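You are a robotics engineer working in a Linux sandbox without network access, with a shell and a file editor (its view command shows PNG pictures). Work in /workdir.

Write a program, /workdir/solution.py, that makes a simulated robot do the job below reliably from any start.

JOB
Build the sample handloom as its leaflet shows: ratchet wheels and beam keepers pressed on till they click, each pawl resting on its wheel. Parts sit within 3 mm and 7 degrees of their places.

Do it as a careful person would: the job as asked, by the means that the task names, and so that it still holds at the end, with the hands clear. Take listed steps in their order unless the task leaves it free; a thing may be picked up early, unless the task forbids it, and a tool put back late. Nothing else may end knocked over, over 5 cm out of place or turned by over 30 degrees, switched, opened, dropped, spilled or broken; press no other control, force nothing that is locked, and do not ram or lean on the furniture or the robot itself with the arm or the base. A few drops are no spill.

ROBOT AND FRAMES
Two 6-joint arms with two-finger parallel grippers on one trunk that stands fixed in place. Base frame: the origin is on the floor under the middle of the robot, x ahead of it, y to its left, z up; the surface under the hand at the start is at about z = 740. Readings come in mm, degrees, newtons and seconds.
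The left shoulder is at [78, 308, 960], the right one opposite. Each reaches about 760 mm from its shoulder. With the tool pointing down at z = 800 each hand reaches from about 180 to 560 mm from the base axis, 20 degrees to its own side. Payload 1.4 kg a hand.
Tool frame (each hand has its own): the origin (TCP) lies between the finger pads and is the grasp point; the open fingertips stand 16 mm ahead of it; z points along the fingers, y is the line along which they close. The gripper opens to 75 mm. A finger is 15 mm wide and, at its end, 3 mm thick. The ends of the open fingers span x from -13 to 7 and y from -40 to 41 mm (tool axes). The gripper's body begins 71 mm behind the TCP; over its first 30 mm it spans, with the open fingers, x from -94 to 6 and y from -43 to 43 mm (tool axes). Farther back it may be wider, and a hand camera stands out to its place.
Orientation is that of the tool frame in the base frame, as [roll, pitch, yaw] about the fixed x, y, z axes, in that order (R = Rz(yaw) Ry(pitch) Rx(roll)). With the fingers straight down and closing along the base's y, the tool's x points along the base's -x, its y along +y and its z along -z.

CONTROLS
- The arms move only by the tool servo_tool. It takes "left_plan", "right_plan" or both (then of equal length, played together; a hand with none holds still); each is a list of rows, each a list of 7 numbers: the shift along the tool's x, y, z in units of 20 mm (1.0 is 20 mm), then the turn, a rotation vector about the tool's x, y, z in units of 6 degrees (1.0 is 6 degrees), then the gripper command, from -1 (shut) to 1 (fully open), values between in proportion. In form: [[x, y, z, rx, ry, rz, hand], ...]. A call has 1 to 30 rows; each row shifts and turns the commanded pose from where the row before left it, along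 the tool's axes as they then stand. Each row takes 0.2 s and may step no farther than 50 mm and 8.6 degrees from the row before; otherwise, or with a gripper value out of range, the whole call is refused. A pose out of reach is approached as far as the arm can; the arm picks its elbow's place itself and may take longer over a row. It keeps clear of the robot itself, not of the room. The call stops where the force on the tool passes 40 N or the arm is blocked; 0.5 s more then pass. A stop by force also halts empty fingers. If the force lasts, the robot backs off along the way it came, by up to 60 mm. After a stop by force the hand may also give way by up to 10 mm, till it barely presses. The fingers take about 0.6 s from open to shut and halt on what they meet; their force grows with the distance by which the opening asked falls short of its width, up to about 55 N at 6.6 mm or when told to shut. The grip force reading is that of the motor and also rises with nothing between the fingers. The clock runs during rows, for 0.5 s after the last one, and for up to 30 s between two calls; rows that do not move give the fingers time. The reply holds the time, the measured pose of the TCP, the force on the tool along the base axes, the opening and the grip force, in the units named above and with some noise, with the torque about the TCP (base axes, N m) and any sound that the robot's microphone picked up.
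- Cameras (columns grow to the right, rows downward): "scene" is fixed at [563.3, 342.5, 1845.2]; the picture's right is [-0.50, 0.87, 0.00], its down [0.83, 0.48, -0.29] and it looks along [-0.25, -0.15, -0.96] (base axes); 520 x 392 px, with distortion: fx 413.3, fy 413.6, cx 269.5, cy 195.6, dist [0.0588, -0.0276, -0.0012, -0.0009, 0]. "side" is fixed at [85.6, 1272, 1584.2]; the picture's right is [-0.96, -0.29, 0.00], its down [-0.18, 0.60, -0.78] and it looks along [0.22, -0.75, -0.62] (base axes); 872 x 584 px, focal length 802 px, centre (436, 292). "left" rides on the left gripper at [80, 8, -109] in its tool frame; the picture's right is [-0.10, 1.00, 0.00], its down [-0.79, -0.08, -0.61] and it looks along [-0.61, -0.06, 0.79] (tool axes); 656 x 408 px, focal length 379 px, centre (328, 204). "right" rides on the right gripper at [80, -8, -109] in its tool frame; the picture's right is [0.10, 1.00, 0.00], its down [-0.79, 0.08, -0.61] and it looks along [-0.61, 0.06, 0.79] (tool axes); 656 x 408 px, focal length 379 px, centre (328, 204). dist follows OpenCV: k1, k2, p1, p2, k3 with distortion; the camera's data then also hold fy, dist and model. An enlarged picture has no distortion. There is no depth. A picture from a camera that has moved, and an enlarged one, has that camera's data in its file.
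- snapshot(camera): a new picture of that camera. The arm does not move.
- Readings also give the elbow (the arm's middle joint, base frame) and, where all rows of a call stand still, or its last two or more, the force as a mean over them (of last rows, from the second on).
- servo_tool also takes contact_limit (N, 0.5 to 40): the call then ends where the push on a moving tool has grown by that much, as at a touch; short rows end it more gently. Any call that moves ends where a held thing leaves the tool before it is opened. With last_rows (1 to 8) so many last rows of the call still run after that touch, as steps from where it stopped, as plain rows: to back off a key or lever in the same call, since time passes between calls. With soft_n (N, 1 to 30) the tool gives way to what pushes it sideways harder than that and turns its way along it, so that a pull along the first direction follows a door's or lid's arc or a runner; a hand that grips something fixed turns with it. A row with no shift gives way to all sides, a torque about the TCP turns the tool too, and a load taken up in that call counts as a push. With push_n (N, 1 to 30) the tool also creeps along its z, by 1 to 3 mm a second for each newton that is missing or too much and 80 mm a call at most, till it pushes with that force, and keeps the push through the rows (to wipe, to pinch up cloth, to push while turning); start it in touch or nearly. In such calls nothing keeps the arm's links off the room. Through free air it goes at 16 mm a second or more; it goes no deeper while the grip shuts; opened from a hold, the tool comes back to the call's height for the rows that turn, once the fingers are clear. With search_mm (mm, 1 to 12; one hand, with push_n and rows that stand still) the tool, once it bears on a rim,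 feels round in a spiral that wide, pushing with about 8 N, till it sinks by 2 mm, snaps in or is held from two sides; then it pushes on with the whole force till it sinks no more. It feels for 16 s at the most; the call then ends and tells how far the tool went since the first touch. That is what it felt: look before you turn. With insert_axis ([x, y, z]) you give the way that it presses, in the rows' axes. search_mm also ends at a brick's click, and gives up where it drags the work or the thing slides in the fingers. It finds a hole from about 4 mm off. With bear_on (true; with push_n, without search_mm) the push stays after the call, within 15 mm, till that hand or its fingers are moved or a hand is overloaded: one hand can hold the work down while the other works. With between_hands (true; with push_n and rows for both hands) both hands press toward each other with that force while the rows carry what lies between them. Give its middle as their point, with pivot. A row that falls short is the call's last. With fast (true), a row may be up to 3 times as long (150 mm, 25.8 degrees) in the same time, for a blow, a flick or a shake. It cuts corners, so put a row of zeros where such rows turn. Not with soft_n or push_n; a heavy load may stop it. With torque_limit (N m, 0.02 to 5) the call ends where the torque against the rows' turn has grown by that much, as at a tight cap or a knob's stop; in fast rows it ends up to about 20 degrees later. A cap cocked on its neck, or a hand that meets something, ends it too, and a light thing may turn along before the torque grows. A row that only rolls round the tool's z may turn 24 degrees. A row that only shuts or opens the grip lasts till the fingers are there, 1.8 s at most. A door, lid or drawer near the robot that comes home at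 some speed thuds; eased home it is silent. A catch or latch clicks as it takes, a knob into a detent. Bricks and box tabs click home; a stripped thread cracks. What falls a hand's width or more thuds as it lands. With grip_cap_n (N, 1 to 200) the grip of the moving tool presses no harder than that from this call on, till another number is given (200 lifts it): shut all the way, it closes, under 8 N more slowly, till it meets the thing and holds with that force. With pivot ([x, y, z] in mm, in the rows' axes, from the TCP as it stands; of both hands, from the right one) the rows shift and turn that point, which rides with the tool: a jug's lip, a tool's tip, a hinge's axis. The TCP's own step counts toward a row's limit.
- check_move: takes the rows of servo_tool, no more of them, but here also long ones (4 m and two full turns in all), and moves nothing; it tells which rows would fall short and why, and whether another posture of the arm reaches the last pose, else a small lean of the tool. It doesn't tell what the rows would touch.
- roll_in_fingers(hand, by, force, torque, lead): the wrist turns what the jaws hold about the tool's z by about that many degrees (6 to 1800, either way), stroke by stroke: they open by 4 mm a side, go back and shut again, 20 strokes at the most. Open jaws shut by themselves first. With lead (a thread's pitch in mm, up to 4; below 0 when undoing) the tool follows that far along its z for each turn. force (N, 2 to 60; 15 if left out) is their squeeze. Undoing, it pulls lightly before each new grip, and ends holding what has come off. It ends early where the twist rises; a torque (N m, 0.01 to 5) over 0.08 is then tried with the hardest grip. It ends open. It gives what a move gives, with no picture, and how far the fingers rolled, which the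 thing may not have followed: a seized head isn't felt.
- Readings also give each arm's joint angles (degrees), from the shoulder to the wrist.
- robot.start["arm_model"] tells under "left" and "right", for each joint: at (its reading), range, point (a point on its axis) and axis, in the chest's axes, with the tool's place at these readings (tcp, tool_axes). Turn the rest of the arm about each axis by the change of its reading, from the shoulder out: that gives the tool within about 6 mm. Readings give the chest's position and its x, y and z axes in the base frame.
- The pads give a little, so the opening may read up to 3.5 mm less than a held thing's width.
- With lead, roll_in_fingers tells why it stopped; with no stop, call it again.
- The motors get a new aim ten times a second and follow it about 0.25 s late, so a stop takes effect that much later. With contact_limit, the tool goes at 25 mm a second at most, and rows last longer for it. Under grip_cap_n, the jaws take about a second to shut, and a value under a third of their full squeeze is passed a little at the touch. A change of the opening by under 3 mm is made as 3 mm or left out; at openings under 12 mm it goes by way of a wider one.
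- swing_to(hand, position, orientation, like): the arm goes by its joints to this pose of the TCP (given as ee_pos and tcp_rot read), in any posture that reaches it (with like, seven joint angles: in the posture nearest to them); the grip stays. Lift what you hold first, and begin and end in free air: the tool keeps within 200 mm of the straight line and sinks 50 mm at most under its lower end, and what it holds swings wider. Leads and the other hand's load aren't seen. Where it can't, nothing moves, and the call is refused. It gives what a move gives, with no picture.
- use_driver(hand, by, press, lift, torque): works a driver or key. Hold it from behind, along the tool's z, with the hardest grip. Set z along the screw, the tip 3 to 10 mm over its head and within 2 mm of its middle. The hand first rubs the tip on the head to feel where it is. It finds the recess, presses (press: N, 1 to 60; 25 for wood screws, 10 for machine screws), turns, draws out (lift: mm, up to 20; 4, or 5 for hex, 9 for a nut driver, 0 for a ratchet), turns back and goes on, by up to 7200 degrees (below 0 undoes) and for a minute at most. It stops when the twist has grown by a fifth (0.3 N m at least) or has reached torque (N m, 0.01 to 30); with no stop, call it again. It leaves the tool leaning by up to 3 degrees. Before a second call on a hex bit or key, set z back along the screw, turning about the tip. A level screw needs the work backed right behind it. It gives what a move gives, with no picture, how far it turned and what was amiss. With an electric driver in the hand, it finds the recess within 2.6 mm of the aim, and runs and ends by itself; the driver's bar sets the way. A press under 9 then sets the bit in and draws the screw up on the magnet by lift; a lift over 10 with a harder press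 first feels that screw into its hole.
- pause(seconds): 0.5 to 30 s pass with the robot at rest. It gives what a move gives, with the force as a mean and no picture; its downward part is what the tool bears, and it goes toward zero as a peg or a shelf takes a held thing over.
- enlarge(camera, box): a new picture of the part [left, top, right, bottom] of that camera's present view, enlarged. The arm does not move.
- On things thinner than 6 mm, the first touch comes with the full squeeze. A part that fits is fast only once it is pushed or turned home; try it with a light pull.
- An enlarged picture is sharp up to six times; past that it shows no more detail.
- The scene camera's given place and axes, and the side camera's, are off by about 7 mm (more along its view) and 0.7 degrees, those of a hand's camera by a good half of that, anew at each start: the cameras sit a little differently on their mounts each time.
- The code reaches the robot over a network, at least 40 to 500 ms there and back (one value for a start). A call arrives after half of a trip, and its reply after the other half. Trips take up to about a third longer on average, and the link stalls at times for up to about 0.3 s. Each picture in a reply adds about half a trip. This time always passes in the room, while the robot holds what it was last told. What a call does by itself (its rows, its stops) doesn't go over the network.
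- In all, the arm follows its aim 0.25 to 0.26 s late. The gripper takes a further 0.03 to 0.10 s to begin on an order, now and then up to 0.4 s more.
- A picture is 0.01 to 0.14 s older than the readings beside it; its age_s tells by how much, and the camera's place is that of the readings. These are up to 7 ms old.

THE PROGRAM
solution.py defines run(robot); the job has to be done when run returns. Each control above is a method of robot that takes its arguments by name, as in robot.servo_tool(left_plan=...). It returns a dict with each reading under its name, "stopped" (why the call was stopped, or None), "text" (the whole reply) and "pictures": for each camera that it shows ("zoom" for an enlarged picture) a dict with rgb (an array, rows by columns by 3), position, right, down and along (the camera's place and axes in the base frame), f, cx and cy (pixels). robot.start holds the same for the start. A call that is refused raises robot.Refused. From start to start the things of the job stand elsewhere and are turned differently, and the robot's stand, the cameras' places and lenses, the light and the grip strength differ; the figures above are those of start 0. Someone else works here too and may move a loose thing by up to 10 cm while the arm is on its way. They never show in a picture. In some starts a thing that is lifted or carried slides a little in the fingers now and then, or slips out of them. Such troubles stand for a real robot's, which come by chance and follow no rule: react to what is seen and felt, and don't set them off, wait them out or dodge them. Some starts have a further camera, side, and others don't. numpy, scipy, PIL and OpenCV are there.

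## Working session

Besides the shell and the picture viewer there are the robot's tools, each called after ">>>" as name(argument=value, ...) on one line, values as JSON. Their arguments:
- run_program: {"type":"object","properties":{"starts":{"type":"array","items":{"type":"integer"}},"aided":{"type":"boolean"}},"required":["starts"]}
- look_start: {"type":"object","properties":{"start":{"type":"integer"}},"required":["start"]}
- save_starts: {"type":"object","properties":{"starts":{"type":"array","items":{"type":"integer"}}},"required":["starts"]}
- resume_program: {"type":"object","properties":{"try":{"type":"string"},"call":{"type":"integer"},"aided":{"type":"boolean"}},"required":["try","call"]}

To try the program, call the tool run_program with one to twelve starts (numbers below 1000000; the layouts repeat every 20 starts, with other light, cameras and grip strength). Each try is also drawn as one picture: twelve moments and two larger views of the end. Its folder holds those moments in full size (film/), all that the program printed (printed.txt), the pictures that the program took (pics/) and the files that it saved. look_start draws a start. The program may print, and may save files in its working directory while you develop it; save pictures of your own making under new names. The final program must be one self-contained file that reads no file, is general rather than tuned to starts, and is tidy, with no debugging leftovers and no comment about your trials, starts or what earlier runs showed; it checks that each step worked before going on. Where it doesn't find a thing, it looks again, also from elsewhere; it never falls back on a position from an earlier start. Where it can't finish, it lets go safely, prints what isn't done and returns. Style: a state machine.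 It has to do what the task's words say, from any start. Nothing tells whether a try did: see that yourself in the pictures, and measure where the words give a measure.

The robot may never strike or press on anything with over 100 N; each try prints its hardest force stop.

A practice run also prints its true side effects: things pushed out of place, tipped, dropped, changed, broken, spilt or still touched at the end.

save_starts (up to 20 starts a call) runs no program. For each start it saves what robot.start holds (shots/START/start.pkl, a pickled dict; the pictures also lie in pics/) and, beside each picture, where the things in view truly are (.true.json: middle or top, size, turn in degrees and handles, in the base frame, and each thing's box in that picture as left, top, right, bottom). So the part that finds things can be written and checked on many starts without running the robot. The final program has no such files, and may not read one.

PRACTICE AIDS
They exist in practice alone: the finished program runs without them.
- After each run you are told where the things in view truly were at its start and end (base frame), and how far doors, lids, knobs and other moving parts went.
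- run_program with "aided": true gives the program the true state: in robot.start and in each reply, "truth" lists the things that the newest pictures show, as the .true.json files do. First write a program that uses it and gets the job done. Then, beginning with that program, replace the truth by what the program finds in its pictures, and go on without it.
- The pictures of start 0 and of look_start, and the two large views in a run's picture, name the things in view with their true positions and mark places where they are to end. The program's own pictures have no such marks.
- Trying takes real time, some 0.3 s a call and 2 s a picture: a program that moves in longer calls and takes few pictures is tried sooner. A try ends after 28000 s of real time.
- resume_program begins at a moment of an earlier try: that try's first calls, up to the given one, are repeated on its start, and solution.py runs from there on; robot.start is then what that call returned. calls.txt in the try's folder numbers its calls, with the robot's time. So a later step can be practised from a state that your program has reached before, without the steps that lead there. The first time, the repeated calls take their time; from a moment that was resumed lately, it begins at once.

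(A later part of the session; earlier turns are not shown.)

```bash
cd /workdir; ls; wc -l src/*; cat dev/mk.py; cat dev/x12.py; cat dev/idt.py
```

```text
dev
pics
runs
shots
solution.py
src
src_old10
src_old11
src_old12
src_old13
src_old5
src_old6
src_old7
src_old8
src_old9
start0
v
    11 src/0_head.py
   213 src/a_geom.py
   142 src/b_models.py
   344 src/c_vision.py
   276 src/d_arm.py
   121 src/e_plan.py
   389 src/f_loom.py
   406 src/g_world.py
   759 src/h_build.py
  2661 total
# mk.py [final] [resume=RUN:CALL] [stop=expr] [exp=file]
import sys,glob,re,base64,json,os,cv2
a=dict((x.split('=',1)+[1])[:2] for x in sys.argv[1:])
src='\n\n'.join(open(f).read().strip('\n')+'\n' for f in sorted(glob.glob('/workdir/src/*.py')))
if 'final' not in a:
    b=src[src.index('class Builder'):]
    states=sorted(set(re.findall(r'self\.(\w+)\b(?!\(|\.|\[)',' '.join(re.findall(r'return .*',b))))&set(re.findall(r'def (\w+)\(self\)',b))|{'rise','recover','give_up'}); states=[x for x in states if x not in('held','part','places')]
    head='\nSTATES=%r\nSTOP=%s\nEXPERIMENT=None\nRESUME=None\n'%(states,'lambda s,name:'+a['stop'] if 'stop' in a else None)
    if 'resume' in a:
        run,call=a['resume'].split(':'); d=glob.glob('/workdir/runs/%s*'%run)[0]
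        f=sorted(glob.glob(d+'/state%04d_*.pk'%int(call.split('_')[0])),key=os.path.getmtime); f=[x for x in f if '_' not in call or x.endswith(call.split('_',1)[1]+'.pk')][0]
        start=d.split('start')[-1]; cams={}
        for c in('scene','left','right'):
            g=[x for x in sorted(glob.glob('/workdir/runs/*_start%s/pics/000_%s.json'%(start,c)))][0]
            j=json.load(open(g)); j['rgb']=cv2.imread(g[:-4]+'png').shape; cams[c]=j
        head+='RESUME=%r\nCAMS=%r\n'%(base64.b64encode(open(f,'rb').read()),cams); print('resume',os.path.basename(d),os.path.basename(f))
    src+=head+open('/workdir/dev/debug.py').read()
    if 'exp' in a: src+='\n'+open(a['exp']).read()
compile(src,'s','exec'); open(a.get('out','/workdir/solution.py'),'w').write(src); print(len(src.split('\n')),'lines')
P_DROP = {'side': .35, 'post': .3, 'rail': .35, 'beam': .35, 'wheel': .2, 'keeper': .06, 'pawl': .2, 'heddle': .6, 'shuttle': .25}
def EXPERIMENT(b, name):
    rng = np.random.default_rng(int(D.robot.start['pictures']['scene']['rgb'].sum()) % 100000)
    due = {p: ('lift' if rng.random() < .4 else 'travel') for p in b.places if rng.random() < P_DROP[p.kind.split()[-1]]}
    log('INJECT', [(p.kind, v) for p, v in due.items()])
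    def drop(arm):
        due.pop(b.place); asked, load = arm.asked, arm.load
        log('   SETBACK INJECTED', load.name, load.T[:3, 3], 'up', load.T[2, :3])
        arm.asked = min(arm.opening + 24, 75.); arm.play(np.tile(arm.aim, (5, 1)))
        arm.asked = asked; arm.play(np.tile(arm.aim, (3, 1))); arm.aim = arm.q
        raise Setback('injected')
    lift, travel = Builder.lift, World.travel
    def lift2(s, arm):
        lift(s, arm)
        if due.get(b.place) == 'lift': drop(arm)
    def travel2(s, arm, q):
        if arm.load and due.get(b.place) == 'travel':
            rows = s.mover(arm).rows(arm.aim, q)
            low = apply(arm.links(rows)[3] @ arm.grip, arm.load.shape.corners)[:, :, 2].min(1)
            ok = np.flatnonzero(low < TABLE + 150)
            if len(ok):
                arm.watching = False; arm.play(rows[:rng.choice(ok) + 1]); drop(arm)
        travel(s, arm, q)
    Builder.lift, World.travel = lift2, travel2
    b.run(getattr(b, name))
exec(open('/workdir/dev/envd.py').read())
def ident(f):
    D.robot=Replay(f.split('/')[-2]); s,pack,guess,truth=loads(open(f,'rb').read()); views=[]
    for d,png in pack:
        v=View.__new__(View); v.__dict__.update(d); v.rgb=cv2.imdecode(png,1).astype(np.float32); views.append(v)
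    return s,views,guess
```

```bash
cd /workdir; cat src/g_world.py
```

```text
# ---------------------------------------------------------------- what is where

class World:
    """The arms and the things as far as they are known, and the ways of looking at them."""

    def __init__(self, robot):
        self.robot = robot
        self.arms = [Arm(robot, name) for name in ('left', 'right')]
        self.trunk = Thing('trunk', TRUNK, pose())
        self.things = [Thing('table', SHAPES['table'], flat(0, 0, TABLE)), self.trunk, Thing('shoulders', SHOULDERS, pose())]
        self.overhead, self.built, self.anchors = None, {}, {}

    def named(self, name):
        return [t for t in self.things if t.name == name]

    @property
    def base(self):
        return self.named('base')[0]

    @property
    def holders(self):
        return [t for t in self.things if t.name in FLOORS]

    def riders(self, holder):
        return [holder] + [t for t in self.things if t.holder is holder]

    def other(self, arm):
        return next(a for a in self.arms if a is not arm)

    def nearest(self, point):
        return min(self.arms, key=lambda arm: np.linalg.norm(arm.nominal[:3, 3] - point))

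    def holder_under(self, part):
        """The tray or base that a part lies on, if any."""
        return next((t for t in self.holders
                     if (np.abs(apply(inv(t.T) @ part.T, part.shape.middle) - t.shape.middle)
                         < (t.shape.high - t.shape.low) / 2)[:2].all()), None)

    def build_in(self, part, seat):
        self.built[part], part.T, part.holder = seat, self.base.T @ seat, self.base

    def bodies(self):
        return [t for arm in self.arms for t in arm.body()]

    def mover(self, arm, opening=None):
        things = self.things + self.other(arm).body()
        return Mover(arm, things, max(arm.opening, arm.asked) if opening is None else opening, arm.load, arm.grip)

    def travel(self, arm, q):
        arm.watching = False
        arm.play(self.mover(arm).rows(arm.aim, q))
        if apart(arm.tool, arm.aimed)[0] > 12:
            arm.aim = arm.q

    def reach(self, arm, tool):
        """Takes the tool from anywhere to a pose in free air."""
        arm.local = np.eye(4)
        q = arm.joints(tool)
        if not np.isfinite(strain(q)):
            raise Setback('out of reach')
        self.travel(arm, q)

    def park(self, arm):
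        arm.local = np.eye(4)
        if np.abs(arm.aim - arm.parked).max() > 1:
            self.travel(arm, arm.parked)

    def zoomed(self, camera, T, point=None, size=None):
        """A view from a camera at T: all of it, or the part that is size mm high round a point."""
        whole = View(self.robot.start['pictures'][camera], T)
        middle, extent = whole.size / 2, whole.size
        if point is not None:
            middle, depth = whole.project(point)
            extent = whole.size * np.clip(size * whole.f / depth / whole.size[1], 1 / 6, 1)
        corner = np.clip(middle - extent / 2, 0, whole.size - extent)
        reply = self.robot.enlarge(camera=camera, box=np.r_[corner, corner + extent].round().astype(int).tolist())
        return View(reply['pictures']['zoom'], T)

    def sliding(self, holder, shift, degrees):
        return Freedom(self.riders(holder), apply(holder.T, holder.shape.middle), (shift, shift, 0), (0, 0, degrees))

    def unseen(self, things):
        """All that may hide some things from above."""
        return [t for t in self.things if t not in things] + self.bodies()

    def locate(self, view, holder, centre, span, yaws):
        """Looks for a tray, the base or the leaflet, with what it holds, up to span from centre."""
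        things, level, options = self.riders(holder), TABLE - holder.shape.low[2], []
        group, known = [(t.shape, inv(holder.T) @ t.T) for t in things], self.unseen(things)

        def put(T):
            for thing, (_, local) in zip(things, group):
                thing.T = T @ local
        taken = [apply(t.T, t.shape.middle) for t in self.holders if t is not holder]
        found = [T for _, T in hunt(view, group, known, (*centre, level), span, 8, yaws, 24)
                 if all(np.linalg.norm((apply(T, holder.shape.middle) - point)[:2]) > 200 for point in taken)]
        before = holder.T
        for T in found[:4]:
            put(hunt(view, group, known, T[:3, 3], (60, 60), 4, heading(T) + np.arange(-8, 9, 2), 1)[0][1])
            fit = Fit([view], things, known + things, [Freedom(things, holder.T[:3, 3], (8, 8, 0), (0, 0, 2)),
                                                       Freedom(things, holder.T[:3, 3], (0, 0, 6), (0.6, 0.6, 0))], 24)
            if fit.support[holder] > 0.4:
                options.append((fit.score, flat(*holder.T[:2, 3], level, heading(holder.T))))
        put(max(options, key=lambda option: option[0], default=(0, before))[1])
        if not options:
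            raise Setback(f'the {holder.name} is not to be seen')

    def survey(self):
        """Finds the big things in the picture from above, and that camera's true pose with them."""
        del self.things[3:]
        self.overhead = camera_pose(self.robot.start['pictures']['scene'])
        whole = self.zoomed('scene', self.overhead)
        for name, yaws in (('fittings tray', range(0, 360, 8)), ('base', range(0, 180, 8)),
                           ('frame tray', range(0, 360, 8)), ('leaflet', range(-48, 49, 8))):
            holder = Thing(name, SHAPES[name], pose())
            self.things += [holder] + [Thing(kind, SHAPES[kind], T, holder) for kind, T in PACKING.get(name, [])]
            self.locate(whole, holder, (520, 250), (350, 750), yaws)
        views = [whole] + [self.zoomed('scene', self.overhead, apply(t.T, t.shape.middle), 380) for t in self.holders]
        big, middle = self.holders + self.named('leaflet'), self.base.T[:3, 3]
        freedoms = [Freedom(views + self.things[3:], middle, (12, 12, 0), (0, 0, 0.7)),
                    Freedom(views, middle, (0, 0, 10), (0.7, 0.7, 0))]
        Fit(views, big + [self.trunk], self.things + self.bodies(), freedoms + [self.sliding(t, 4, 1) for t in big], 64)
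        self.overhead, self.anchors = whole.T, {t: t.T for t in self.holders}

    def refit(self, holder):
        """Looks from above where a tray or the base stands now."""
        for _ in range(2):
            view = self.zoomed('scene', self.overhead, apply(holder.T, holder.shape.middle), 420)
            fit = Fit([view], self.riders(holder), self.things + self.bodies(), [self.sliding(holder, 5, 1.5)], 48)
            self.anchors[holder] = holder.T
            if fit.support[holder] > 0.6:
                return
            self.locate(self.zoomed('scene', self.overhead), holder, holder.T[:2, 3], (250, 250),
                        heading(holder.T) + np.arange(-64, 65, 8))

    def vantage(self, arm, point, bearing, slope, distance):
        """The tool pose from which the hand's camera sees a point past the fingers; bearing is from the arm's foot."""
        x, y = point[:2] - arm.nominal[:2, 3]
        R = turn(Z, math.degrees(math.atan2(y, x)) + bearing) @ turn(Y, slope - 69) @ DOWN
        return pose(point - R @ (distance * turn(Y, -21) @ Z + arm.mount[:3, 3]), R)

    @staticmethod
    def find_mount(arm, pictures):
        """Finds where the camera sits on the hand by the fingers in some of its pictures."""
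        fingers, nominal = [Thing('finger', shape, T[0]) for shape, T in hand_pieces(pose()[None], arm.opening)[:3]], arm.nominal_mount
        for spread in (1, 2):
            views = [View(picture, nominal) for picture in pictures]
            freedom = Freedom(views, nominal[:3, 3], spread * np.array((2.7, 2.7, 7)), 0.25, nominal[:3, :3])
            if min(Fit(views, fingers[:2], fingers, [freedom], 64 * spread ** 2).support.values()) > 0.65:
                arm.mount = views[0].T
                return

    def calibrate(self, arm):
        """Finds an arm's errors by how its camera sees the things from several postures, each unlike those before."""
        tray = self.named('frame tray' if arm.side > 0 else 'fittings tray')[0]
        near, far, pictures, postures = apply(tray.T, tray.shape.middle), self.base.T[:3, 3], [], []
        stands = itertools.product((0, 40, -40, 75, -75), (55, 72, 42), (0.5, 0.0, 1.0), (400, 480))
        shots = np.array([self.vantage(arm, near + share * (far - near), bearing, slope, distance)
                          for bearing, slope, share, distance in stands])
        arm.forget()
        while len(arm.sightings) < 6 and len(pictures) < 10:
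            qs = arm.joints(shots)
            qs = qs[strain(qs) < 3]
            lower = arm.joints(shifted(arm.links(qs)[3], (20, 0, -45)))
            qs = qs[self.mover(arm).room(np.where(np.isfinite(lower), lower, qs)) > 15]
            if not len(qs):
                break
            postures.append(max(qs, key=lambda q: min([40, *(np.abs(q - other).max() for other in postures)])))
            self.travel(arm, postures[-1])
            pictures.append(self.robot.snapshot(camera=arm.name)['pictures'][arm.name])
            self.find_mount(arm, pictures)
            view = View(pictures[-1], arm.tool @ arm.mount)
            riding = self.riding(arm, view)
            seen = self.holders + [t for t in self.things if t.name.endswith(('side', 'beam'))]
            fit = Fit([view], seen, self.things + riding.members[1:] + self.other(arm).body(), [riding], 100, 150)
            if fit.share(seen) > 0.5:
                arm.learn(view.T, riding.basis @ fit.spread @ riding.basis.T)
        if len(arm.sightings) < 3 or arm.mount is arm.nominal_mount:
            raise Setback(f'the {arm.name} camera does not show the things')

    @staticmethod
    def riding(arm, view):
        """The freedom of a hand's camera, with all that rides with it."""
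        freedom = Freedom([view] + arm.body()[:3] + ([arm.load] if arm.load else []), arm.tool[:3, 3], 1, 1)
        freedom.basis = arm.camera_doubt()
        return freedom.since(arm.camera(arm.q, arm.errors))

    def watch(self, arm, point, things, eye, slopes=(12, 25, 38, 52, 68), nearest=250, margin=23.0):
        """Brings a free hand to where its camera shows some things round a point, from another side than an eye."""
        arm.local, arm.watching, options = np.eye(4), False, []
        stands = itertools.product(range(-100, 101, 20), slopes, np.arange(nearest, 680, 78))
        qs = arm.joints(np.array([self.vantage(arm, point, *stand) for stand in stands]))
        qs = qs[strain(qs) < 2]
        rooms = self.mover(arm, OPEN).room(qs, 24.0) if len(qs) else []
        points = [apply(t.T, t.shape.points) for t in things]
        points = [p[np.argsort(np.linalg.norm(p - point, axis=1))[:360:8]] for p in points]
        screens, sight = self.things + self.other(arm).body(), unit(point - eye)
        for q, room in ((q, room) for q, room in zip(qs, rooms) if room > margin):
            lens = (arm.links(q)[3, 0] @ arm.mount)[:3, 3]
            seen = [(cast(lens, p - lens, screens, lambda t: t.shape.fringe)[0] > 0.997).mean() + 0.02 for p in points]
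            across = np.linalg.norm(np.cross(unit(point - lens), sight))
            cost = 1 + strain(q) + np.abs(q - arm.aim).max() / 200 + (24 - room) / 10
            options.append((seen[0] * np.mean(seen[1:] or 1) * across / cost, q))
        if options:
            self.travel(arm, max(options, key=lambda option: option[0])[1])
            arm.watching = True
            if arm.asked < OPEN:
                arm.jaws(OPEN)

    def show(self, point, thing, eye=None):
        """Has one hand watch a thing round a point, with the other one parked. Tells which, if either can."""
        for arm in (self.nearest(point), self.other(self.nearest(point))):
            self.park(self.other(arm))
            self.watch(arm, point, [thing], self.overhead[:3, 3] if eye is None else eye, (35, 45, 55, 68),
                       max(250, 2.8 * thing.shape.reach), 12.0)
            if arm.watching:
                return arm
        return None

    def play(self):
        """Puts the built parts back in their seats, and tells their freedoms in them."""
        axes, freedoms = self.base.T[:3, :3], []
        for part, seat in self.built.items():
            part.T = self.base.T @ seat
            freedoms.append(Freedom([part], part.T[:3, 3], *PLAY[part.name.split()[-1]], axes))
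        rocking = [t for t in self.built if not t.name.endswith(('side', 'post', 'heddle'))]
        return freedoms + [Freedom(rocking, self.base.T[:3, 3], (0, 1.5, 0), 0, axes)]

    @staticmethod
    def slipping(arm, slack):
        """Puts a hand's load flush with the pads, and tells its freedom to slide on them by about slack mm."""
        tool, slipped = arm.tool, untwist(arm.grip @ inv(arm.flush), np.zeros(3)) * (1, 0, 1, 0, 1, 0)
        arm.load.T = tool @ twist(slipped, np.zeros(3)) @ arm.flush
        along_x, _, along_z = slack + 0.012 * np.ptp(apply(arm.grip, arm.load.shape.corners), axis=0)
        return Freedom([arm.load], tool[:3, 3], (along_x, 0.4, along_z), (0.5, 2 * slack, 0.5), tool[:3, :3])

    def look(self, arm, parts=(), freedoms=(), starts=12, close=None, slack=1.5):
        """Fits the trays, the loom, the hand's load and some more parts to a picture from the hand.

        The part close is also looked at from above, and by the other hand if that is watching."""
        views, other = [View(self.robot.snapshot(camera=arm.name)['pictures'][arm.name], arm.tool @ arm.mount)], self.other(arm)
        riding, steady = self.riding(arm, views[0]), [*self.holders, *self.built]
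        placing = [riding] + [self.sliding(t, 1.5, 0.4).since(self.anchors[t]) for t in self.holders]
        if close:
            field = apply(close.T, close.shape.middle), close.shape.reach + 170
            views.append(self.zoomed('scene', self.overhead, *field))
            if other.watching:
                views.append(self.zoomed(other.name, other.tool @ other.mount, *field))
                placing.append(self.riding(other, views[-1]))
        freedoms = [*placing, *freedoms, *self.play()] + ([self.slipping(arm, slack)] if arm.load else [])
        parts = list(dict.fromkeys(filter(None, [*parts, *steady, arm.load])))
        scene = self.things + riding.members[1:4] + arm.body()[3:] + other.body()
        fit = Fit(views, parts, scene, freedoms, starts, 160)
        seen = sum(fit.count[t] for t in steady)
        if fit.share(steady) < 0.58 and seen > 30:
            for freedom in placing:
                freedom.basis = 3 * freedom.basis
            fit = Fit(views, parts, scene, freedoms, 64, 160)
        if close:
            self.anchors.update({t: t.T for t in self.holders if fit.shares(t, 50).get(views[1], 0) > 0.6})
        elif fit.share(steady) > 0.65 and seen > 120 and arm.unfamiliar:
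            arm.learn(views[0].T, riding.basis @ fit.spread[:6, :6] @ riding.basis.T)
        for seeing, view in zip((arm, other), views[::2]):
            seeing.local = view.T @ inv(seeing.camera(seeing.q, seeing.errors))
        if arm.load:
            arm.grip = inv(arm.tool) @ arm.load.T
        return fit


class Search:
    """Finds a part anew that is not where it was thought to be."""

    TILE, LIKELY, ENOUGH, SURE = 240.0, 0.45, 0.57, 0.72

    def __init__(self, world, part, misses):
        """misses holds the points at which it was found before, to no avail."""
        self.world, self.part, self.shape, self.misses = world, part, part.shape, misses
        self.known, self.last = [t for t in world.things if t is not part], part.T
        self.middle = np.r_[apply(part.T, self.shape.middle)[:2], TABLE + 15]
        self.ups = np.array([(T @ alike)[2, :3] for T in rests_of(part.name) for alike in kind_of(part.name).alike])
        self.packed = [t.T @ T for t in world.holders for kind, T in PACKING.get(t.name, []) if kind == part.name]

    def doubt(self, point):
        """Grows for each miss at a point, and far from the trays, the base and where the part was last."""
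        far = min(np.linalg.norm(point - self.middle), *(t.shape.depth(apply(inv(t.T), [point]))[0] for t in self.world.holders))
        return 0.08 * sum(np.linalg.norm(point - miss) < 12 for miss in self.misses) + max(far - 50, 0) / 400

    def from_above(self, point, size):
        for arm in self.world.arms:
            self.world.park(arm)
        view = self.world.zoomed('scene', self.world.overhead, point, size)
        view.screens = self.world.bodies()
        return view

    def from_hand(self, point, size, eye=None):
        arm = self.world.show(point, Thing(self.part.name, self.shape, pose(point - self.shape.middle)), eye)
        if not arm:
            return None
        self.world.look(arm, starts=24)
        view = self.world.zoomed(arm.name, arm.tool @ arm.mount, point, size)
        view.screens = arm.body()[:3]
        return view

    def guesses(self, seeing, centre):
        """The likeliest poses at which the part lies round centre, with their scores."""
        view = seeing(centre, self.TILE + 2.2 * self.shape.reach)
        if not view:
            return
        clues = Clues(view, self.known, self.shape, centre, 0.55 * self.TILE)
        for R in attitudes(self.part.name, False):
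            chart = clues.chart(R)
            ray, height = clues.ray(chart), -((self.shape.corners - self.shape.middle) @ R[2]).min()
            point = view.eye + ray * (min(cast(view.eye, ray[None], self.known)[0][0], 2000) + height / min(ray[2], -0.1))
            if np.linalg.norm(point - centre) < self.TILE:
                yield chart.max() - self.doubt(point), pose(point - R @ self.shape.middle, R)

    def candidates(self, views, point):
        """Some poses round a point, unlike each other, that agree with the views."""
        shape, span = self.shape, 21 + self.shape.reach / 8
        clues = [Clues(view, self.known, shape, point, 1.5 * span) for view in views]
        grid = point + span * np.array(list(itertools.product(np.linspace(-1, 1, 19), repeat=3)))
        grid = grid[grid[:, 2] > TABLE + 3]
        cells, Rs, found, poses = [c.cells(grid) for c in clues], attitudes(self.part.name, True), [], []
        for R in Rs[np.argsort([-clues[0].chart(R).max() for R in Rs])[:400]]:
            scores = sum(c.chart(R)[where] for c, where in zip(clues, cells))
            found.append((scores.max(), pose(grid[scores.argmax()] - R @ shape.middle, R)))
        for _, T in sorted(found, key=lambda option: -option[0]):
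            if len(poses) < 10 and all(shape.depth(apply(inv(T) @ other, shape.corners)).max() > 3 for other in poses):
                poses.append(T)
        return poses

    def freedom(self):
        half = (self.shape.high - self.shape.low) / 2
        return Freedom([self.part], apply(self.part.T, self.shape.middle), 2.5, 180 / np.sqrt(half @ half - half ** 2), self.part.T[:3, :3])

    def polish(self, views, T, jolt=0.0):
        """Fits the part to the views, from about the pose T. Tells how well it fits and rests on things, and its pose."""
        part, cameras = self.part, [view.T for view in views]
        part.T = T
        self.freedom().move(jolt * np.ones(6))
        fit = Fit(views, [part], self.world.things, [self.freedom()] + [Freedom([v], v.eye, 0.8, 0) for v in views[1:]], 16, 140)
        shares = [(marks.trust > 0.55).sum() / (len(marks.trust) + 8) for marks in fit.marks if len(marks.trust) > 8]
        for view, camera in zip(views, cameras):
            view.T = camera
        packed = any(apart(T, part.T)[0] < 4 for T in self.packed)
        gap = 0 if packed else Obstacles(self.known).room([(self.shape, part.T[None])], 30.0)[0]
        resting = 0.02 * np.sign((self.ups @ part.T[2, :3]).max() - 0.98) - max((gap - 2) / 25, (-gap - 2) / 10, 0)
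        return sum(shares) / max(len(shares), 2) + resting, part.T

    def evidence(self, views, T):
        """How many more of the part's edge points find an edge than do not, with the part at a pose."""
        self.part.T, cameras = T, [view.T for view in views]
        fit = Fit(views, [self.part], self.world.things, [Freedom([v], v.eye, 0.5, 0) for v in views], 4, 2000)
        for view, camera in zip(views, cameras):
            view.T = camera
        return (2 * fit.support[self.part] - 1) * fit.count[self.part]

    def right_way_round(self, views, T):
        """Only a groove or a notch tells some turns of a long part from each other. Tells the best one, with its score."""
        flips = pose(), pose(2 * self.shape.middle[2] * Z) @ spun(Y, 180)
        options = [self.polish(views, T @ spun(Z, degrees) @ flip) for degrees in range(0, 360, 90) for flip in flips]
        least = max(score for score, _ in options) - 0.2
        return max((self.polish(views, T) for score, T in options if score > least), key=lambda option: self.evidence(views, option[1]))

    def identify(self, views, guess):
        """The best of the poses round a guess, with its score."""
        packed = [T for T in self.packed if apart(T, guess)[0] < 30]
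        options = [self.polish(views, T) for T in [guess, *packed, *self.candidates(views, apply(guess, self.shape.middle))]]
        rng = np.random.default_rng(0)
        for k in range(18):
            options.sort(key=lambda option: -option[0])
            options.append(self.polish(views, options[k % 3][1], rng.normal(size=6) * (k > 2)))
        score, T = max(options, key=lambda option: option[0])
        if self.shape.reach > 50:
            score, T = self.right_way_round(views, T)
        return score - self.doubt(apply(T, self.shape.middle)), T

    def examine(self, guess):
        """Looks at a place from above, and with a hand from two sides."""
        point, size, self.part.T = apply(guess, self.shape.middle), 2 * self.shape.reach + 80, guess
        views = [self.from_above(point, size)]
        for _ in range(2):
            views += filter(None, [self.from_hand(point, size, views[-1].eye)])
        return self.identify(views, guess) if len(views) > 1 else (0.0, guess)

    def run(self):
        """Looks round where the part was last, then all over the table, and at last with the hands. Tells whether it found it."""
        world, across = self.world, unit(np.cross(self.world.overhead[:3, 0], Z))
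        tiles = [self.middle + self.TILE * (i * across + j * np.cross(across, Z)) for i in range(-5, 6) for j in range(-5, 6)]
        tiles = sorted((p for p in tiles if p[0] > 80 and np.linalg.norm(p - world.nearest(p).nominal[:3, 3]) < 720),
                       key=lambda p: np.linalg.norm(p - self.middle))
        best, tried = (0.0, self.last), []
        guesses = [(np.inf, self.last)] if self.last[2, 3] < TABLE + 130 else []
        for seeing, centres in ((self.from_above, tiles[:1]), (self.from_above, tiles[1:]), (self.from_hand, tiles[:9])):
            guesses += [guess for centre in centres for guess in self.guesses(seeing, centre)]
            enough = len(tried) + (3 if len(centres) == 1 else 4)
            for score, T in sorted(guesses, key=lambda guess: -guess[0]):
                point = apply(T, self.shape.middle)
                fresh = all(np.linalg.norm(point - other) > 20 for other in tried)
                if fresh and score >= self.LIKELY and len(tried) < enough and best[0] < self.SURE:
                    tried.append(point)
                    best = max(best, self.examine(T), key=lambda option: option[0])
            if best[0] > self.SURE:
                break
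        self.part.T = best[1] if best[0] > self.ENOUGH else self.last
        return best[0] > self.ENOUGH
```

```bash
cd /workdir; cat src/h_build.py | head -420
```

```text
# ---------------------------------------------------------------- putting a part in

class Insertion:
    """Leads the part in an arm's hand to its seat. Places are told as U, V and the way left to go.

    The arm is too soft to hit a narrow guide at once. So the part lands leaning and a little aside, with its low
    edge over the opening, and is swept across under a light press till that edge meets the guide's wall."""

    LIGHT, FIRM, PUSH = 3.5, 8.0, 4.5
    HOVER, ASTRAY, SPRING, ATTEMPTS = 8.0, 8.0, 2.5, 8

    def __init__(self, world, arm, fitting, seat):
        self.world, self.arm, self.fitting, self.seat, self.part = world, arm, fitting, seat, arm.load
        self.nose = fitting.nose * fitting.way @ seat[:3, :3]
        self.guides = [t for t, T in world.built.items() if gaps(self.part.shape, t.shape, (inv(T) @ seat)[None])[0] < 1.5]
        self.signs, self.steep, self.leaning, self.shift = np.ones(2), 1.0, np.zeros(2, bool), np.zeros(3)

    @property
    def seated(self):
        return shifted(self.world.base.T @ self.seat, self.shift)

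    @property
    def frame(self):
        way = self.fitting.way
        return pose(apply(self.seated, self.nose), self.world.base.T[:3, :3] @ np.column_stack([X, np.cross(X, way), -way]))

    @property
    def spot(self):
        return -self.fitting.aside * self.signs * self.leaning

    def tool(self, across, left):
        """The tool's pose for the part at a place, with its present lean."""
        u, v = np.radians(self.fitting.slant * self.signs * self.leaning * self.steep)
        return self.frame @ pose((*across, left), rot((-v, u, 0))) @ inv(self.frame) @ self.seated @ inv(self.arm.grip)

    def where(self, tool=None):
        return apply(inv(self.frame) @ (self.arm.tool if tool is None else tool) @ self.arm.grip, self.nose)

    def compliance(self):
        axes = self.frame[:3, :3]
        return axes.T @ self.arm.compliance(apply(self.frame, self.where())) @ axes

    def lead(self, across, left):
        self.arm.slide(self.tool(across, left), step=2.5)

    def bear(self, press, push=(0, 0), across=None):
        """Presses the part along its way and pushes it across, in newtons."""
        at = self.where()
        across = np.clip(at[:2] if across is None else across, -self.ASTRAY - 2, self.ASTRAY + 2)
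        self.arm.bear(self.tool(across, max(at[2], -5)), [(apply(self.frame, at), self.frame[:3, :3] @ (*push, -press))])

    def leans(self):
        """The ways of leaning the part, as signs and steepness, the roomiest first."""
        fitting, mover, options = self.fitting, self.world.mover(self.arm), []
        self.leaning = np.ones(2, bool)
        for steep, *signs in itertools.product((1.0, 0.5), *[(-1, 1) if slant > 0 else (-1,) for slant in fitting.slant]):
            self.signs, self.steep = np.array(signs), steep
            qs = self.arm.joints(np.array([self.tool(self.spot * share, fitting.entry + 5) for share in (0, 1)]))
            if np.isfinite(strain(qs)).all():
                options.append(((strain(qs) + cramped(mover.room(qs, 8.0) + 3)).sum() - 7 * steep, signs, steep))
        if not options:
            raise Setback('there is no room to lean the part')
        return [(np.array(signs), steep) for cost, signs, steep in sorted(options) if cost <= min(options)[0] + 3]

    def measure(self):
        """Looks how the part and its guides stand to each other."""
        world, mouth = self.world, apply(self.frame, (0, 0, self.fitting.entry))
        fit = world.look(self.arm, starts=32, close=self.part, slack=2.5)
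        if fit.support[self.part] < 0.55 and not fit.hides(self.part):
            fit = world.look(self.arm, starts=96, close=self.part, slack=7.0)
        if max(fit.shares(self.part, 30).values(), default=1) < 0.5:
            raise Setback(f'the {self.part.name} is not in the fingers as it was')
        if fit.share([world.base, *world.built]) < 0.45:
            raise Setback('the loom is not where it was')
        shifts = [apply(t.T @ inv(world.base.T @ world.built[t]), mouth) - mouth for t in self.guides]
        self.shift = np.mean(shifts or [np.zeros(3)], 0)

    def hover(self):
        """Brings the part before its guide as the cameras see it."""
        self.leaning, left = np.ones(2, bool), self.fitting.entry + self.HOVER
        self.arm.settle(self.tool(self.spot, left + 3), 2.0)
        self.measure()
        self.arm.settle(self.tool(self.spot, left), 1.5)

    def descend(self, press, free=False):
        """Moves the part on till it stalls under a press, and tells how far it has to go.

        While it is free it is steered. Against a stop, that would drag it sideways, so there it is pressed."""
        fitting, at, aim = self.fitting, self.where(), self.where(self.arm.aimed)
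        start, least, across, left, stalls = at[2], at[2], aim[:2], aim[2], 0
        while at[2] > -3 and stalls < 2:
            self.leaning &= at[2] > fitting.levels - 4
            if free:
                across = self.spot + np.clip(across + 0.6 * (self.spot - at[:2]) - self.spot, -3, 3)
                left -= np.clip(min(abs(left - level) for level in (*fitting.rims, fitting.short)) / 2, 2.5, 12)
                self.lead(across, left)
                at = self.where()
                free = at[2] - left < (3 if at[2] < fitting.entry + 2 else 6)
            else:
                if at[2] < start - 5:
                    press = self.FIRM if at[2] < min(fitting.rims) - 4 else self.LIGHT
                self.bear(press)
                at = self.where()
                across, left, free = at[:2], at[2] - 0.5, at[2] < least - self.SPRING
                stalls = 0 if at[2] < least - 0.8 else stalls + 1
            least = min(least, at[2])
        return at[2]

    def land(self, rim, across):
        """Lifts the part off a rim, and sets it down again at a place."""
        at, aim = self.where(), across
        top = max(at[2], rim) + 4
        self.lead(at[:2], top)
        for left in top - 1.5 * np.arange(4):
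            self.lead(aim, left)
            aim = aim + np.clip(0.6 * (across - self.where()[:2]), -1.2, 1.2)

    def sweep(self, axis, sign, beyond):
        """Pushes the part across till it sinks or stays at least so far beyond its middle, and sets it upright."""
        way, softness, give = np.eye(2)[axis] * sign, self.compliance()[axis, axis], self.fitting.give[axis]
        start, trail = self.where(), [-np.inf] * 2
        for offset in np.arange(1, 16) * max(3.5, 0.5 * softness):
            self.bear(self.LIGHT, offset / softness * way, start[:2])
            at = self.where()
            trail.append(at[:2] @ way)
            stays = trail[-1] > beyond + give and trail[-1] - trail[-3] < 1.0
            hard = offset - (trail[-1] - start[:2] @ way) > self.PUSH * softness
            if at[2] < start[2] - 3.5 or stays or hard or trail[-1] > self.ASTRAY + give - 3:
                break
        self.bear(self.LIGHT + 1.5, 0.8 * way)
        self.leaning[axis] = False
        self.bear(self.LIGHT + 1.5, 0.8 * way)

    def sweeps(self, rim, axes):
        """Sweeps the part to and fro on a rim. After each sweep it yields how far the part has to go."""
        for k, ((sign, beyond), axis) in enumerate(itertools.product(((1, 0.5), (-1, -1), (1, 2.5)), axes)):
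            at, caught = self.where(), (np.arange(2) != axis) & (rim < max(self.fitting.rims))
            self.leaning[list(axes[axes.index(axis):])] = sign > 0 and at[2] > rim - 2.5
            across = np.where(caught, -0.5, 1) * self.spot
            if self.leaning[axis] and (at[axis] * self.signs[axis] > 2 if k else np.abs(at[:2] - across).max() > 3):
                self.land(rim, across)
                self.bear(self.LIGHT)
            self.sweep(axis, sign * self.signs[axis], beyond)
            yield self.descend(self.FIRM)

    def pecks(self, rim, axes):
        """Where a part cannot lean, it is set down again and again: in the middle, and a little to either side."""
        astray = abs(self.where()[axes[0]]) > 1.8
        for step in (0, 1.6, -3.2, 4.8, -6.4, 4.0, -1.6)[0 if astray else 1:]:
            self.shift = self.shift + step * self.frame[:3, axes[0]]
            self.land(rim, self.spot)
            yield self.descend(self.LIGHT, free=True)

    def attempt(self):
        """Lands the part and works it over each rim that stops it. Tells whether it got home."""
        fitting = self.fitting
        remedies = {rim: (self.sweeps if fitting.slant[axes[0]] else self.pecks)(rim, axes) for rim, axes in fitting.rims.items()}
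        self.hover()
        left = self.descend(self.LIGHT, free=True)
        while left > fitting.enough:
            rim = min(remedies, key=lambda level: abs(level - left))
            if left > rim + 9 or np.abs(self.where()[:2]).max() > 2 * self.ASTRAY:
                return False
            left = next(remedies[rim], np.inf)
        return (np.abs(self.where()[:2]) < self.ASTRAY + fitting.give).all()

    def back_off(self):
        self.bear(0)
        self.lead(self.where()[:2], self.fitting.entry + self.HOVER)

    def go_home(self):
        for self.signs, self.steep in itertools.islice(itertools.cycle(self.leans()), self.ATTEMPTS):
            if self.attempt():
                return True
            self.back_off()
        return False

    def ease(self):
        """Takes the strain off the arm, so that it does not spring when the fingers open."""
        self.leaning[:] = False
        self.bear(2, across=self.where()[:2] * (self.fitting.give == 0))


class Threading(Insertion):
    """Leads a wheel or a pawl onto its pin, till the inner finger meets the loom.

    The loom's frame rocks away by some mm under the lightest push, so only the cameras tell how far the part is on."""

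    ROCK, PUSH, SPRING = 7.0, 7.5, 4.5

    def bear(self, press, push=(0, 0), across=None):
        """The part is held to its line, since friction would carry the loose beam along with it."""
        super().bear(press, push, self.spot if across is None else across)

    def attempt(self):
        self.hover()
        self.shift = self.shift - self.ROCK * self.frame[:3, 2]
        self.descend(self.LIGHT, free=True)
        self.measure()
        at = self.where()
        if np.abs(at[:2]).max() > self.ASTRAY or at[2] < -self.ASTRAY:
            return False
        if at[2] > self.fitting.short:
            self.sweep(V, self.signs[V], 0.5)
        self.leaning[:] = False
        for press in (3, 4, 5, 6, 7):
            self.bear(press)
        self.measure()
        at = self.where()
        return -self.ASTRAY < at[2] < self.fitting.short and np.linalg.norm(at[:2]) < self.ASTRAY

    def ease(self):
        self.bear(0)


class Laying(Insertion):
    """Lays the shuttle or a keeper into its notches. Nothing guides it along V, so it is set right by sight."""

    def bear(self, press, push=(0, 0), across=None):
        super().bear(press, push, ((self.where() if across is None else across)[U], 0))

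    def pecks(self, rim, axes):
        """A part that stalls in its notch may have turned in the fingers, so it is looked at first."""
        self.bear(0)
        self.measure()
        yield self.descend(self.FIRM)
        yield from super().pecks(rim, axes)

    def attempt(self):
        """A part that sticks in its notch stays there, since it would pull the loom's side up with it."""
        if super().attempt():
            return True
        self.bear(0)
        at = self.where()
        self.lead(at[:2], at[2] + 4.5)
        return self.where()[2] < at[2] + 1.8 and at[2] < self.fitting.entry - 7

    def ease(self):
        self.leaning[:] = False
        self.bear(0)
        for _ in range(0 if self.arm.clicked else 3):
            self.arm.settle(self.tool((0, 0), 4), 1.5, tries=1)
            self.measure()
            self.arm.settle(self.tool((0, 0), 3.5), 1.0, tries=2)
            self.lead(self.where(self.arm.aimed)[:2], -1.0)
            if abs(self.where()[V]) < 1.6:
                break


class Press:
    """Presses a keeper home with the tips of the shut fingers. Points and turns are in the base's frame."""

    OPENING, MOST = 0.0, 27

    def __init__(self, world, seat):
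        self.world, self.foothold, options = world, self.aim_at(seat), []
        for self.arm, self.R in itertools.product(world.arms, self.stances()):
            tool = self.tool(self.foothold, self.OPENING)
            qs = self.arm.joints(np.array([shifted(tool, 8 * Z), tool @ pose(-Planner.BACK * Z)]))
            if np.isfinite(strain(qs)).all():
                aims = np.array([self.arm.strained(tool, self.pushes(tool, force)) for force in (0, self.MOST)])
                cost = strain(np.clip([*qs, aims[1]], LOWEST + 1, HIGHEST - 1)).mean() + np.abs(aims[1] - qs[0]).max() / 8
                options.append((cost + 8 * (1 + self.R[2, 2]), self.arm, self.R, qs, aims))
        options = [(cost + cramped(min(*Mover(arm, world.things, self.OPENING).room(qs, 8.0),
                                       *Mover.guard(arm, aims, self.OPENING) + 8), 2.0), arm, R)
                   for cost, arm, R, qs, aims in sorted(options, key=lambda option: option[0])[:60]]
        cost, self.arm, self.R = min(options, key=lambda option: option[0], default=(np.inf, None, None))
        if not np.isfinite(cost):
            raise Setback('there is no room to press the part home')

    @staticmethod
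    def aim_at(seat):
        return seat[:3, 3] + 13 * Z

    @staticmethod
    def stances():
        return [turn(Y, a) @ turn(X, b) @ turn(Z, yaw) @ DOWN
                for a in range(-40, 41, 20) for b in range(-40, 41, 20) for yaw in range(0, 360, 45)]

    def tip(self, opening):
        """The point of the tool that bears down."""
        return TIP - np.clip(60 * self.R[2] * (1, 1, 0), (-5.5, -2, 0), (5.5, 2, 0))

    def tool(self, point, opening):
        return self.world.base.T @ pose(point - self.R @ self.tip(opening), self.R)

    def pushes(self, tool, force):
        return [(apply(tool, self.tip(self.arm.opening)), -force * Z)]

    def where(self):
        return apply(inv(self.world.base.T) @ self.arm.tool, self.tip(self.arm.opening))

    def anchor(self):
        return np.r_[self.foothold[:2], self.where()[2]]

    def bear(self, force):
        tool = self.tool(self.anchor(), self.arm.opening)
        self.arm.bear(tool, self.pushes(tool, force))

    def land(self):
        arm, world = self.arm, self.world
        if not world.other(arm).watching:
            world.park(world.other(arm))
        arm.jaws(self.OPENING)
        world.reach(arm, self.tool(self.foothold, self.OPENING) @ pose(-30 * Z))
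        world.look(arm, starts=24)
        arm.settle(self.tool(self.foothold + 8 * Z, self.OPENING))
        arm.slide(self.tool(self.foothold - 3 * Z, self.OPENING), step=2.0)

    def step(self, force):
        """Presses with a force, and tells whether the fingers are still where they belong."""
        self.bear(force)
        return self.where()[2] > self.foothold[2] - 14

    def leave(self):
        self.arm.slide(self.arm.aimed @ pose(-Planner.BACK * Z), step=5.0)

    def run(self):
        """Presses ever harder till the part clicks, and tells whether it did."""
        self.land()
        self.arm.clicked = False
        for force in range(3, self.MOST + 1, 2):
            if not self.step(force) or self.arm.clicked:
                break
        for force in np.arange(force - 6, -6, -6).clip(0):
            self.bear(force)
        self.leave()
        return self.arm.clicked


class Clamp(Press):
    """Presses a wheel home: one fingertip leans on the beam's core, and the other one squeezes the wheel on.

    The beam lies loose, so it is that fingertip's friction that holds it against the push, and its load keeps the
    loom from sliding."""

    OPENING = 62.0

    @staticmethod
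    def aim_at(seat):
        return np.array([seat[0, 3], -65, 55.6])

    @staticmethod
    def stances():
        return [turn(Y, lean) @ turn(X, 11) @ turn(Z, yaw) @ DOWN for lean in range(-40, 41, 10) for yaw in (0, 180)]

    def tip(self, opening):
        return TIP + np.sign(self.R[1, 1]) * opening / 2 * Y

    def pushes(self, tool, force):
        inner = self.tip(self.arm.opening)
        return [(apply(tool, inner), -(force + 7) * Z), (apply(tool, inner * (1, -1, 1)), force * self.world.base.T[:3, 1])]

    def anchor(self):
        return np.r_[self.foothold[0], self.where()[1:]]

    def land(self):
        super().land()
        for opening in (54, 47, 42):
            self.bear(0)
            self.arm.jaws(opening)

    def step(self, force):
        self.bear(force)
        self.arm.jaws(0, squeeze=2 + 0.7 * force)
        return self.arm.opening > 24

    def leave(self):
        """Opened wide, the inner finger would push the beam out of the wheel again."""
        self.arm.jaws(self.arm.opening + 3, squeeze=3)
        super().leave()


def haul(world, goal):
    """Draws the base along the table to about a pose, by one of its ledges."""
    base, kind = world.base, kind_of('base')
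    things = [t for t in world.things if t is not base]
    costs = np.array([kind.costs + sum(working(arm, things, T @ kind.tools, kind.openings, Planner.LIFT * Z) for T in (base.T, goal))
                      for arm in world.arms])
    if not np.isfinite(costs.min()):
        raise Setback('there is no way to take hold of the base')
    side, k = np.unravel_index(costs.argmin(), costs.shape)
    arm, tool, opening = world.arms[side], kind.tools[k], kind.openings[k]
    world.reach(arm, base.T @ tool @ pose(-Planner.BACK * Z))
    world.look(arm, starts=24)
    if not arm.seize(base.T @ tool, opening, kind.widths[k]):
        raise Setback('the fingers missed the base')
    grip, way, pull = inv(arm.tool) @ base.T, unit(goal[:3, 3] - base.T[:3, 3]), 1
    for T in line(arm.tool, goal @ inv(grip), 10.0):
        for pull in range(pull, 11):
            arm.bear(T, [(T[:3, 3], pull * way + 1.5 * Z)])
            if (T[:3, 3] - arm.tool[:3, 3]) @ way < 4:
                break
    arm.relax()
    moved = arm.tool @ grip
    base.T = flat(*moved[:2, 3], base.T[2, 3], heading(moved))
    arm.let_go(opening)
    world.park(arm)
    for holder in world.holders:
        world.refit(holder)


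# ---------------------------------------------------------------- the job

class Builder:
    """The state machine: each state does one thing, checks it, and returns the next state or raises a Setback."""

    PATIENCE, HOPELESS, MARGIN, JAMMED = 8, 1000.0, 15 * X, 4.3

    def __init__(self, robot):
        self.world, self.steps = World(robot), leaflet_steps()
        self.place, self.legs, self.holding, self.insertion = None, [], None, None
        self.setbacks, self.misses, self.rested, self.hauls, self.inspections = 0, [], None, 0, 0

    def run(self, state):
        while state:
            try:
                state = state()
            except (Setback, ValueError, self.world.robot.Refused) as setback:
                print(f'Setback: {setback}.')
```

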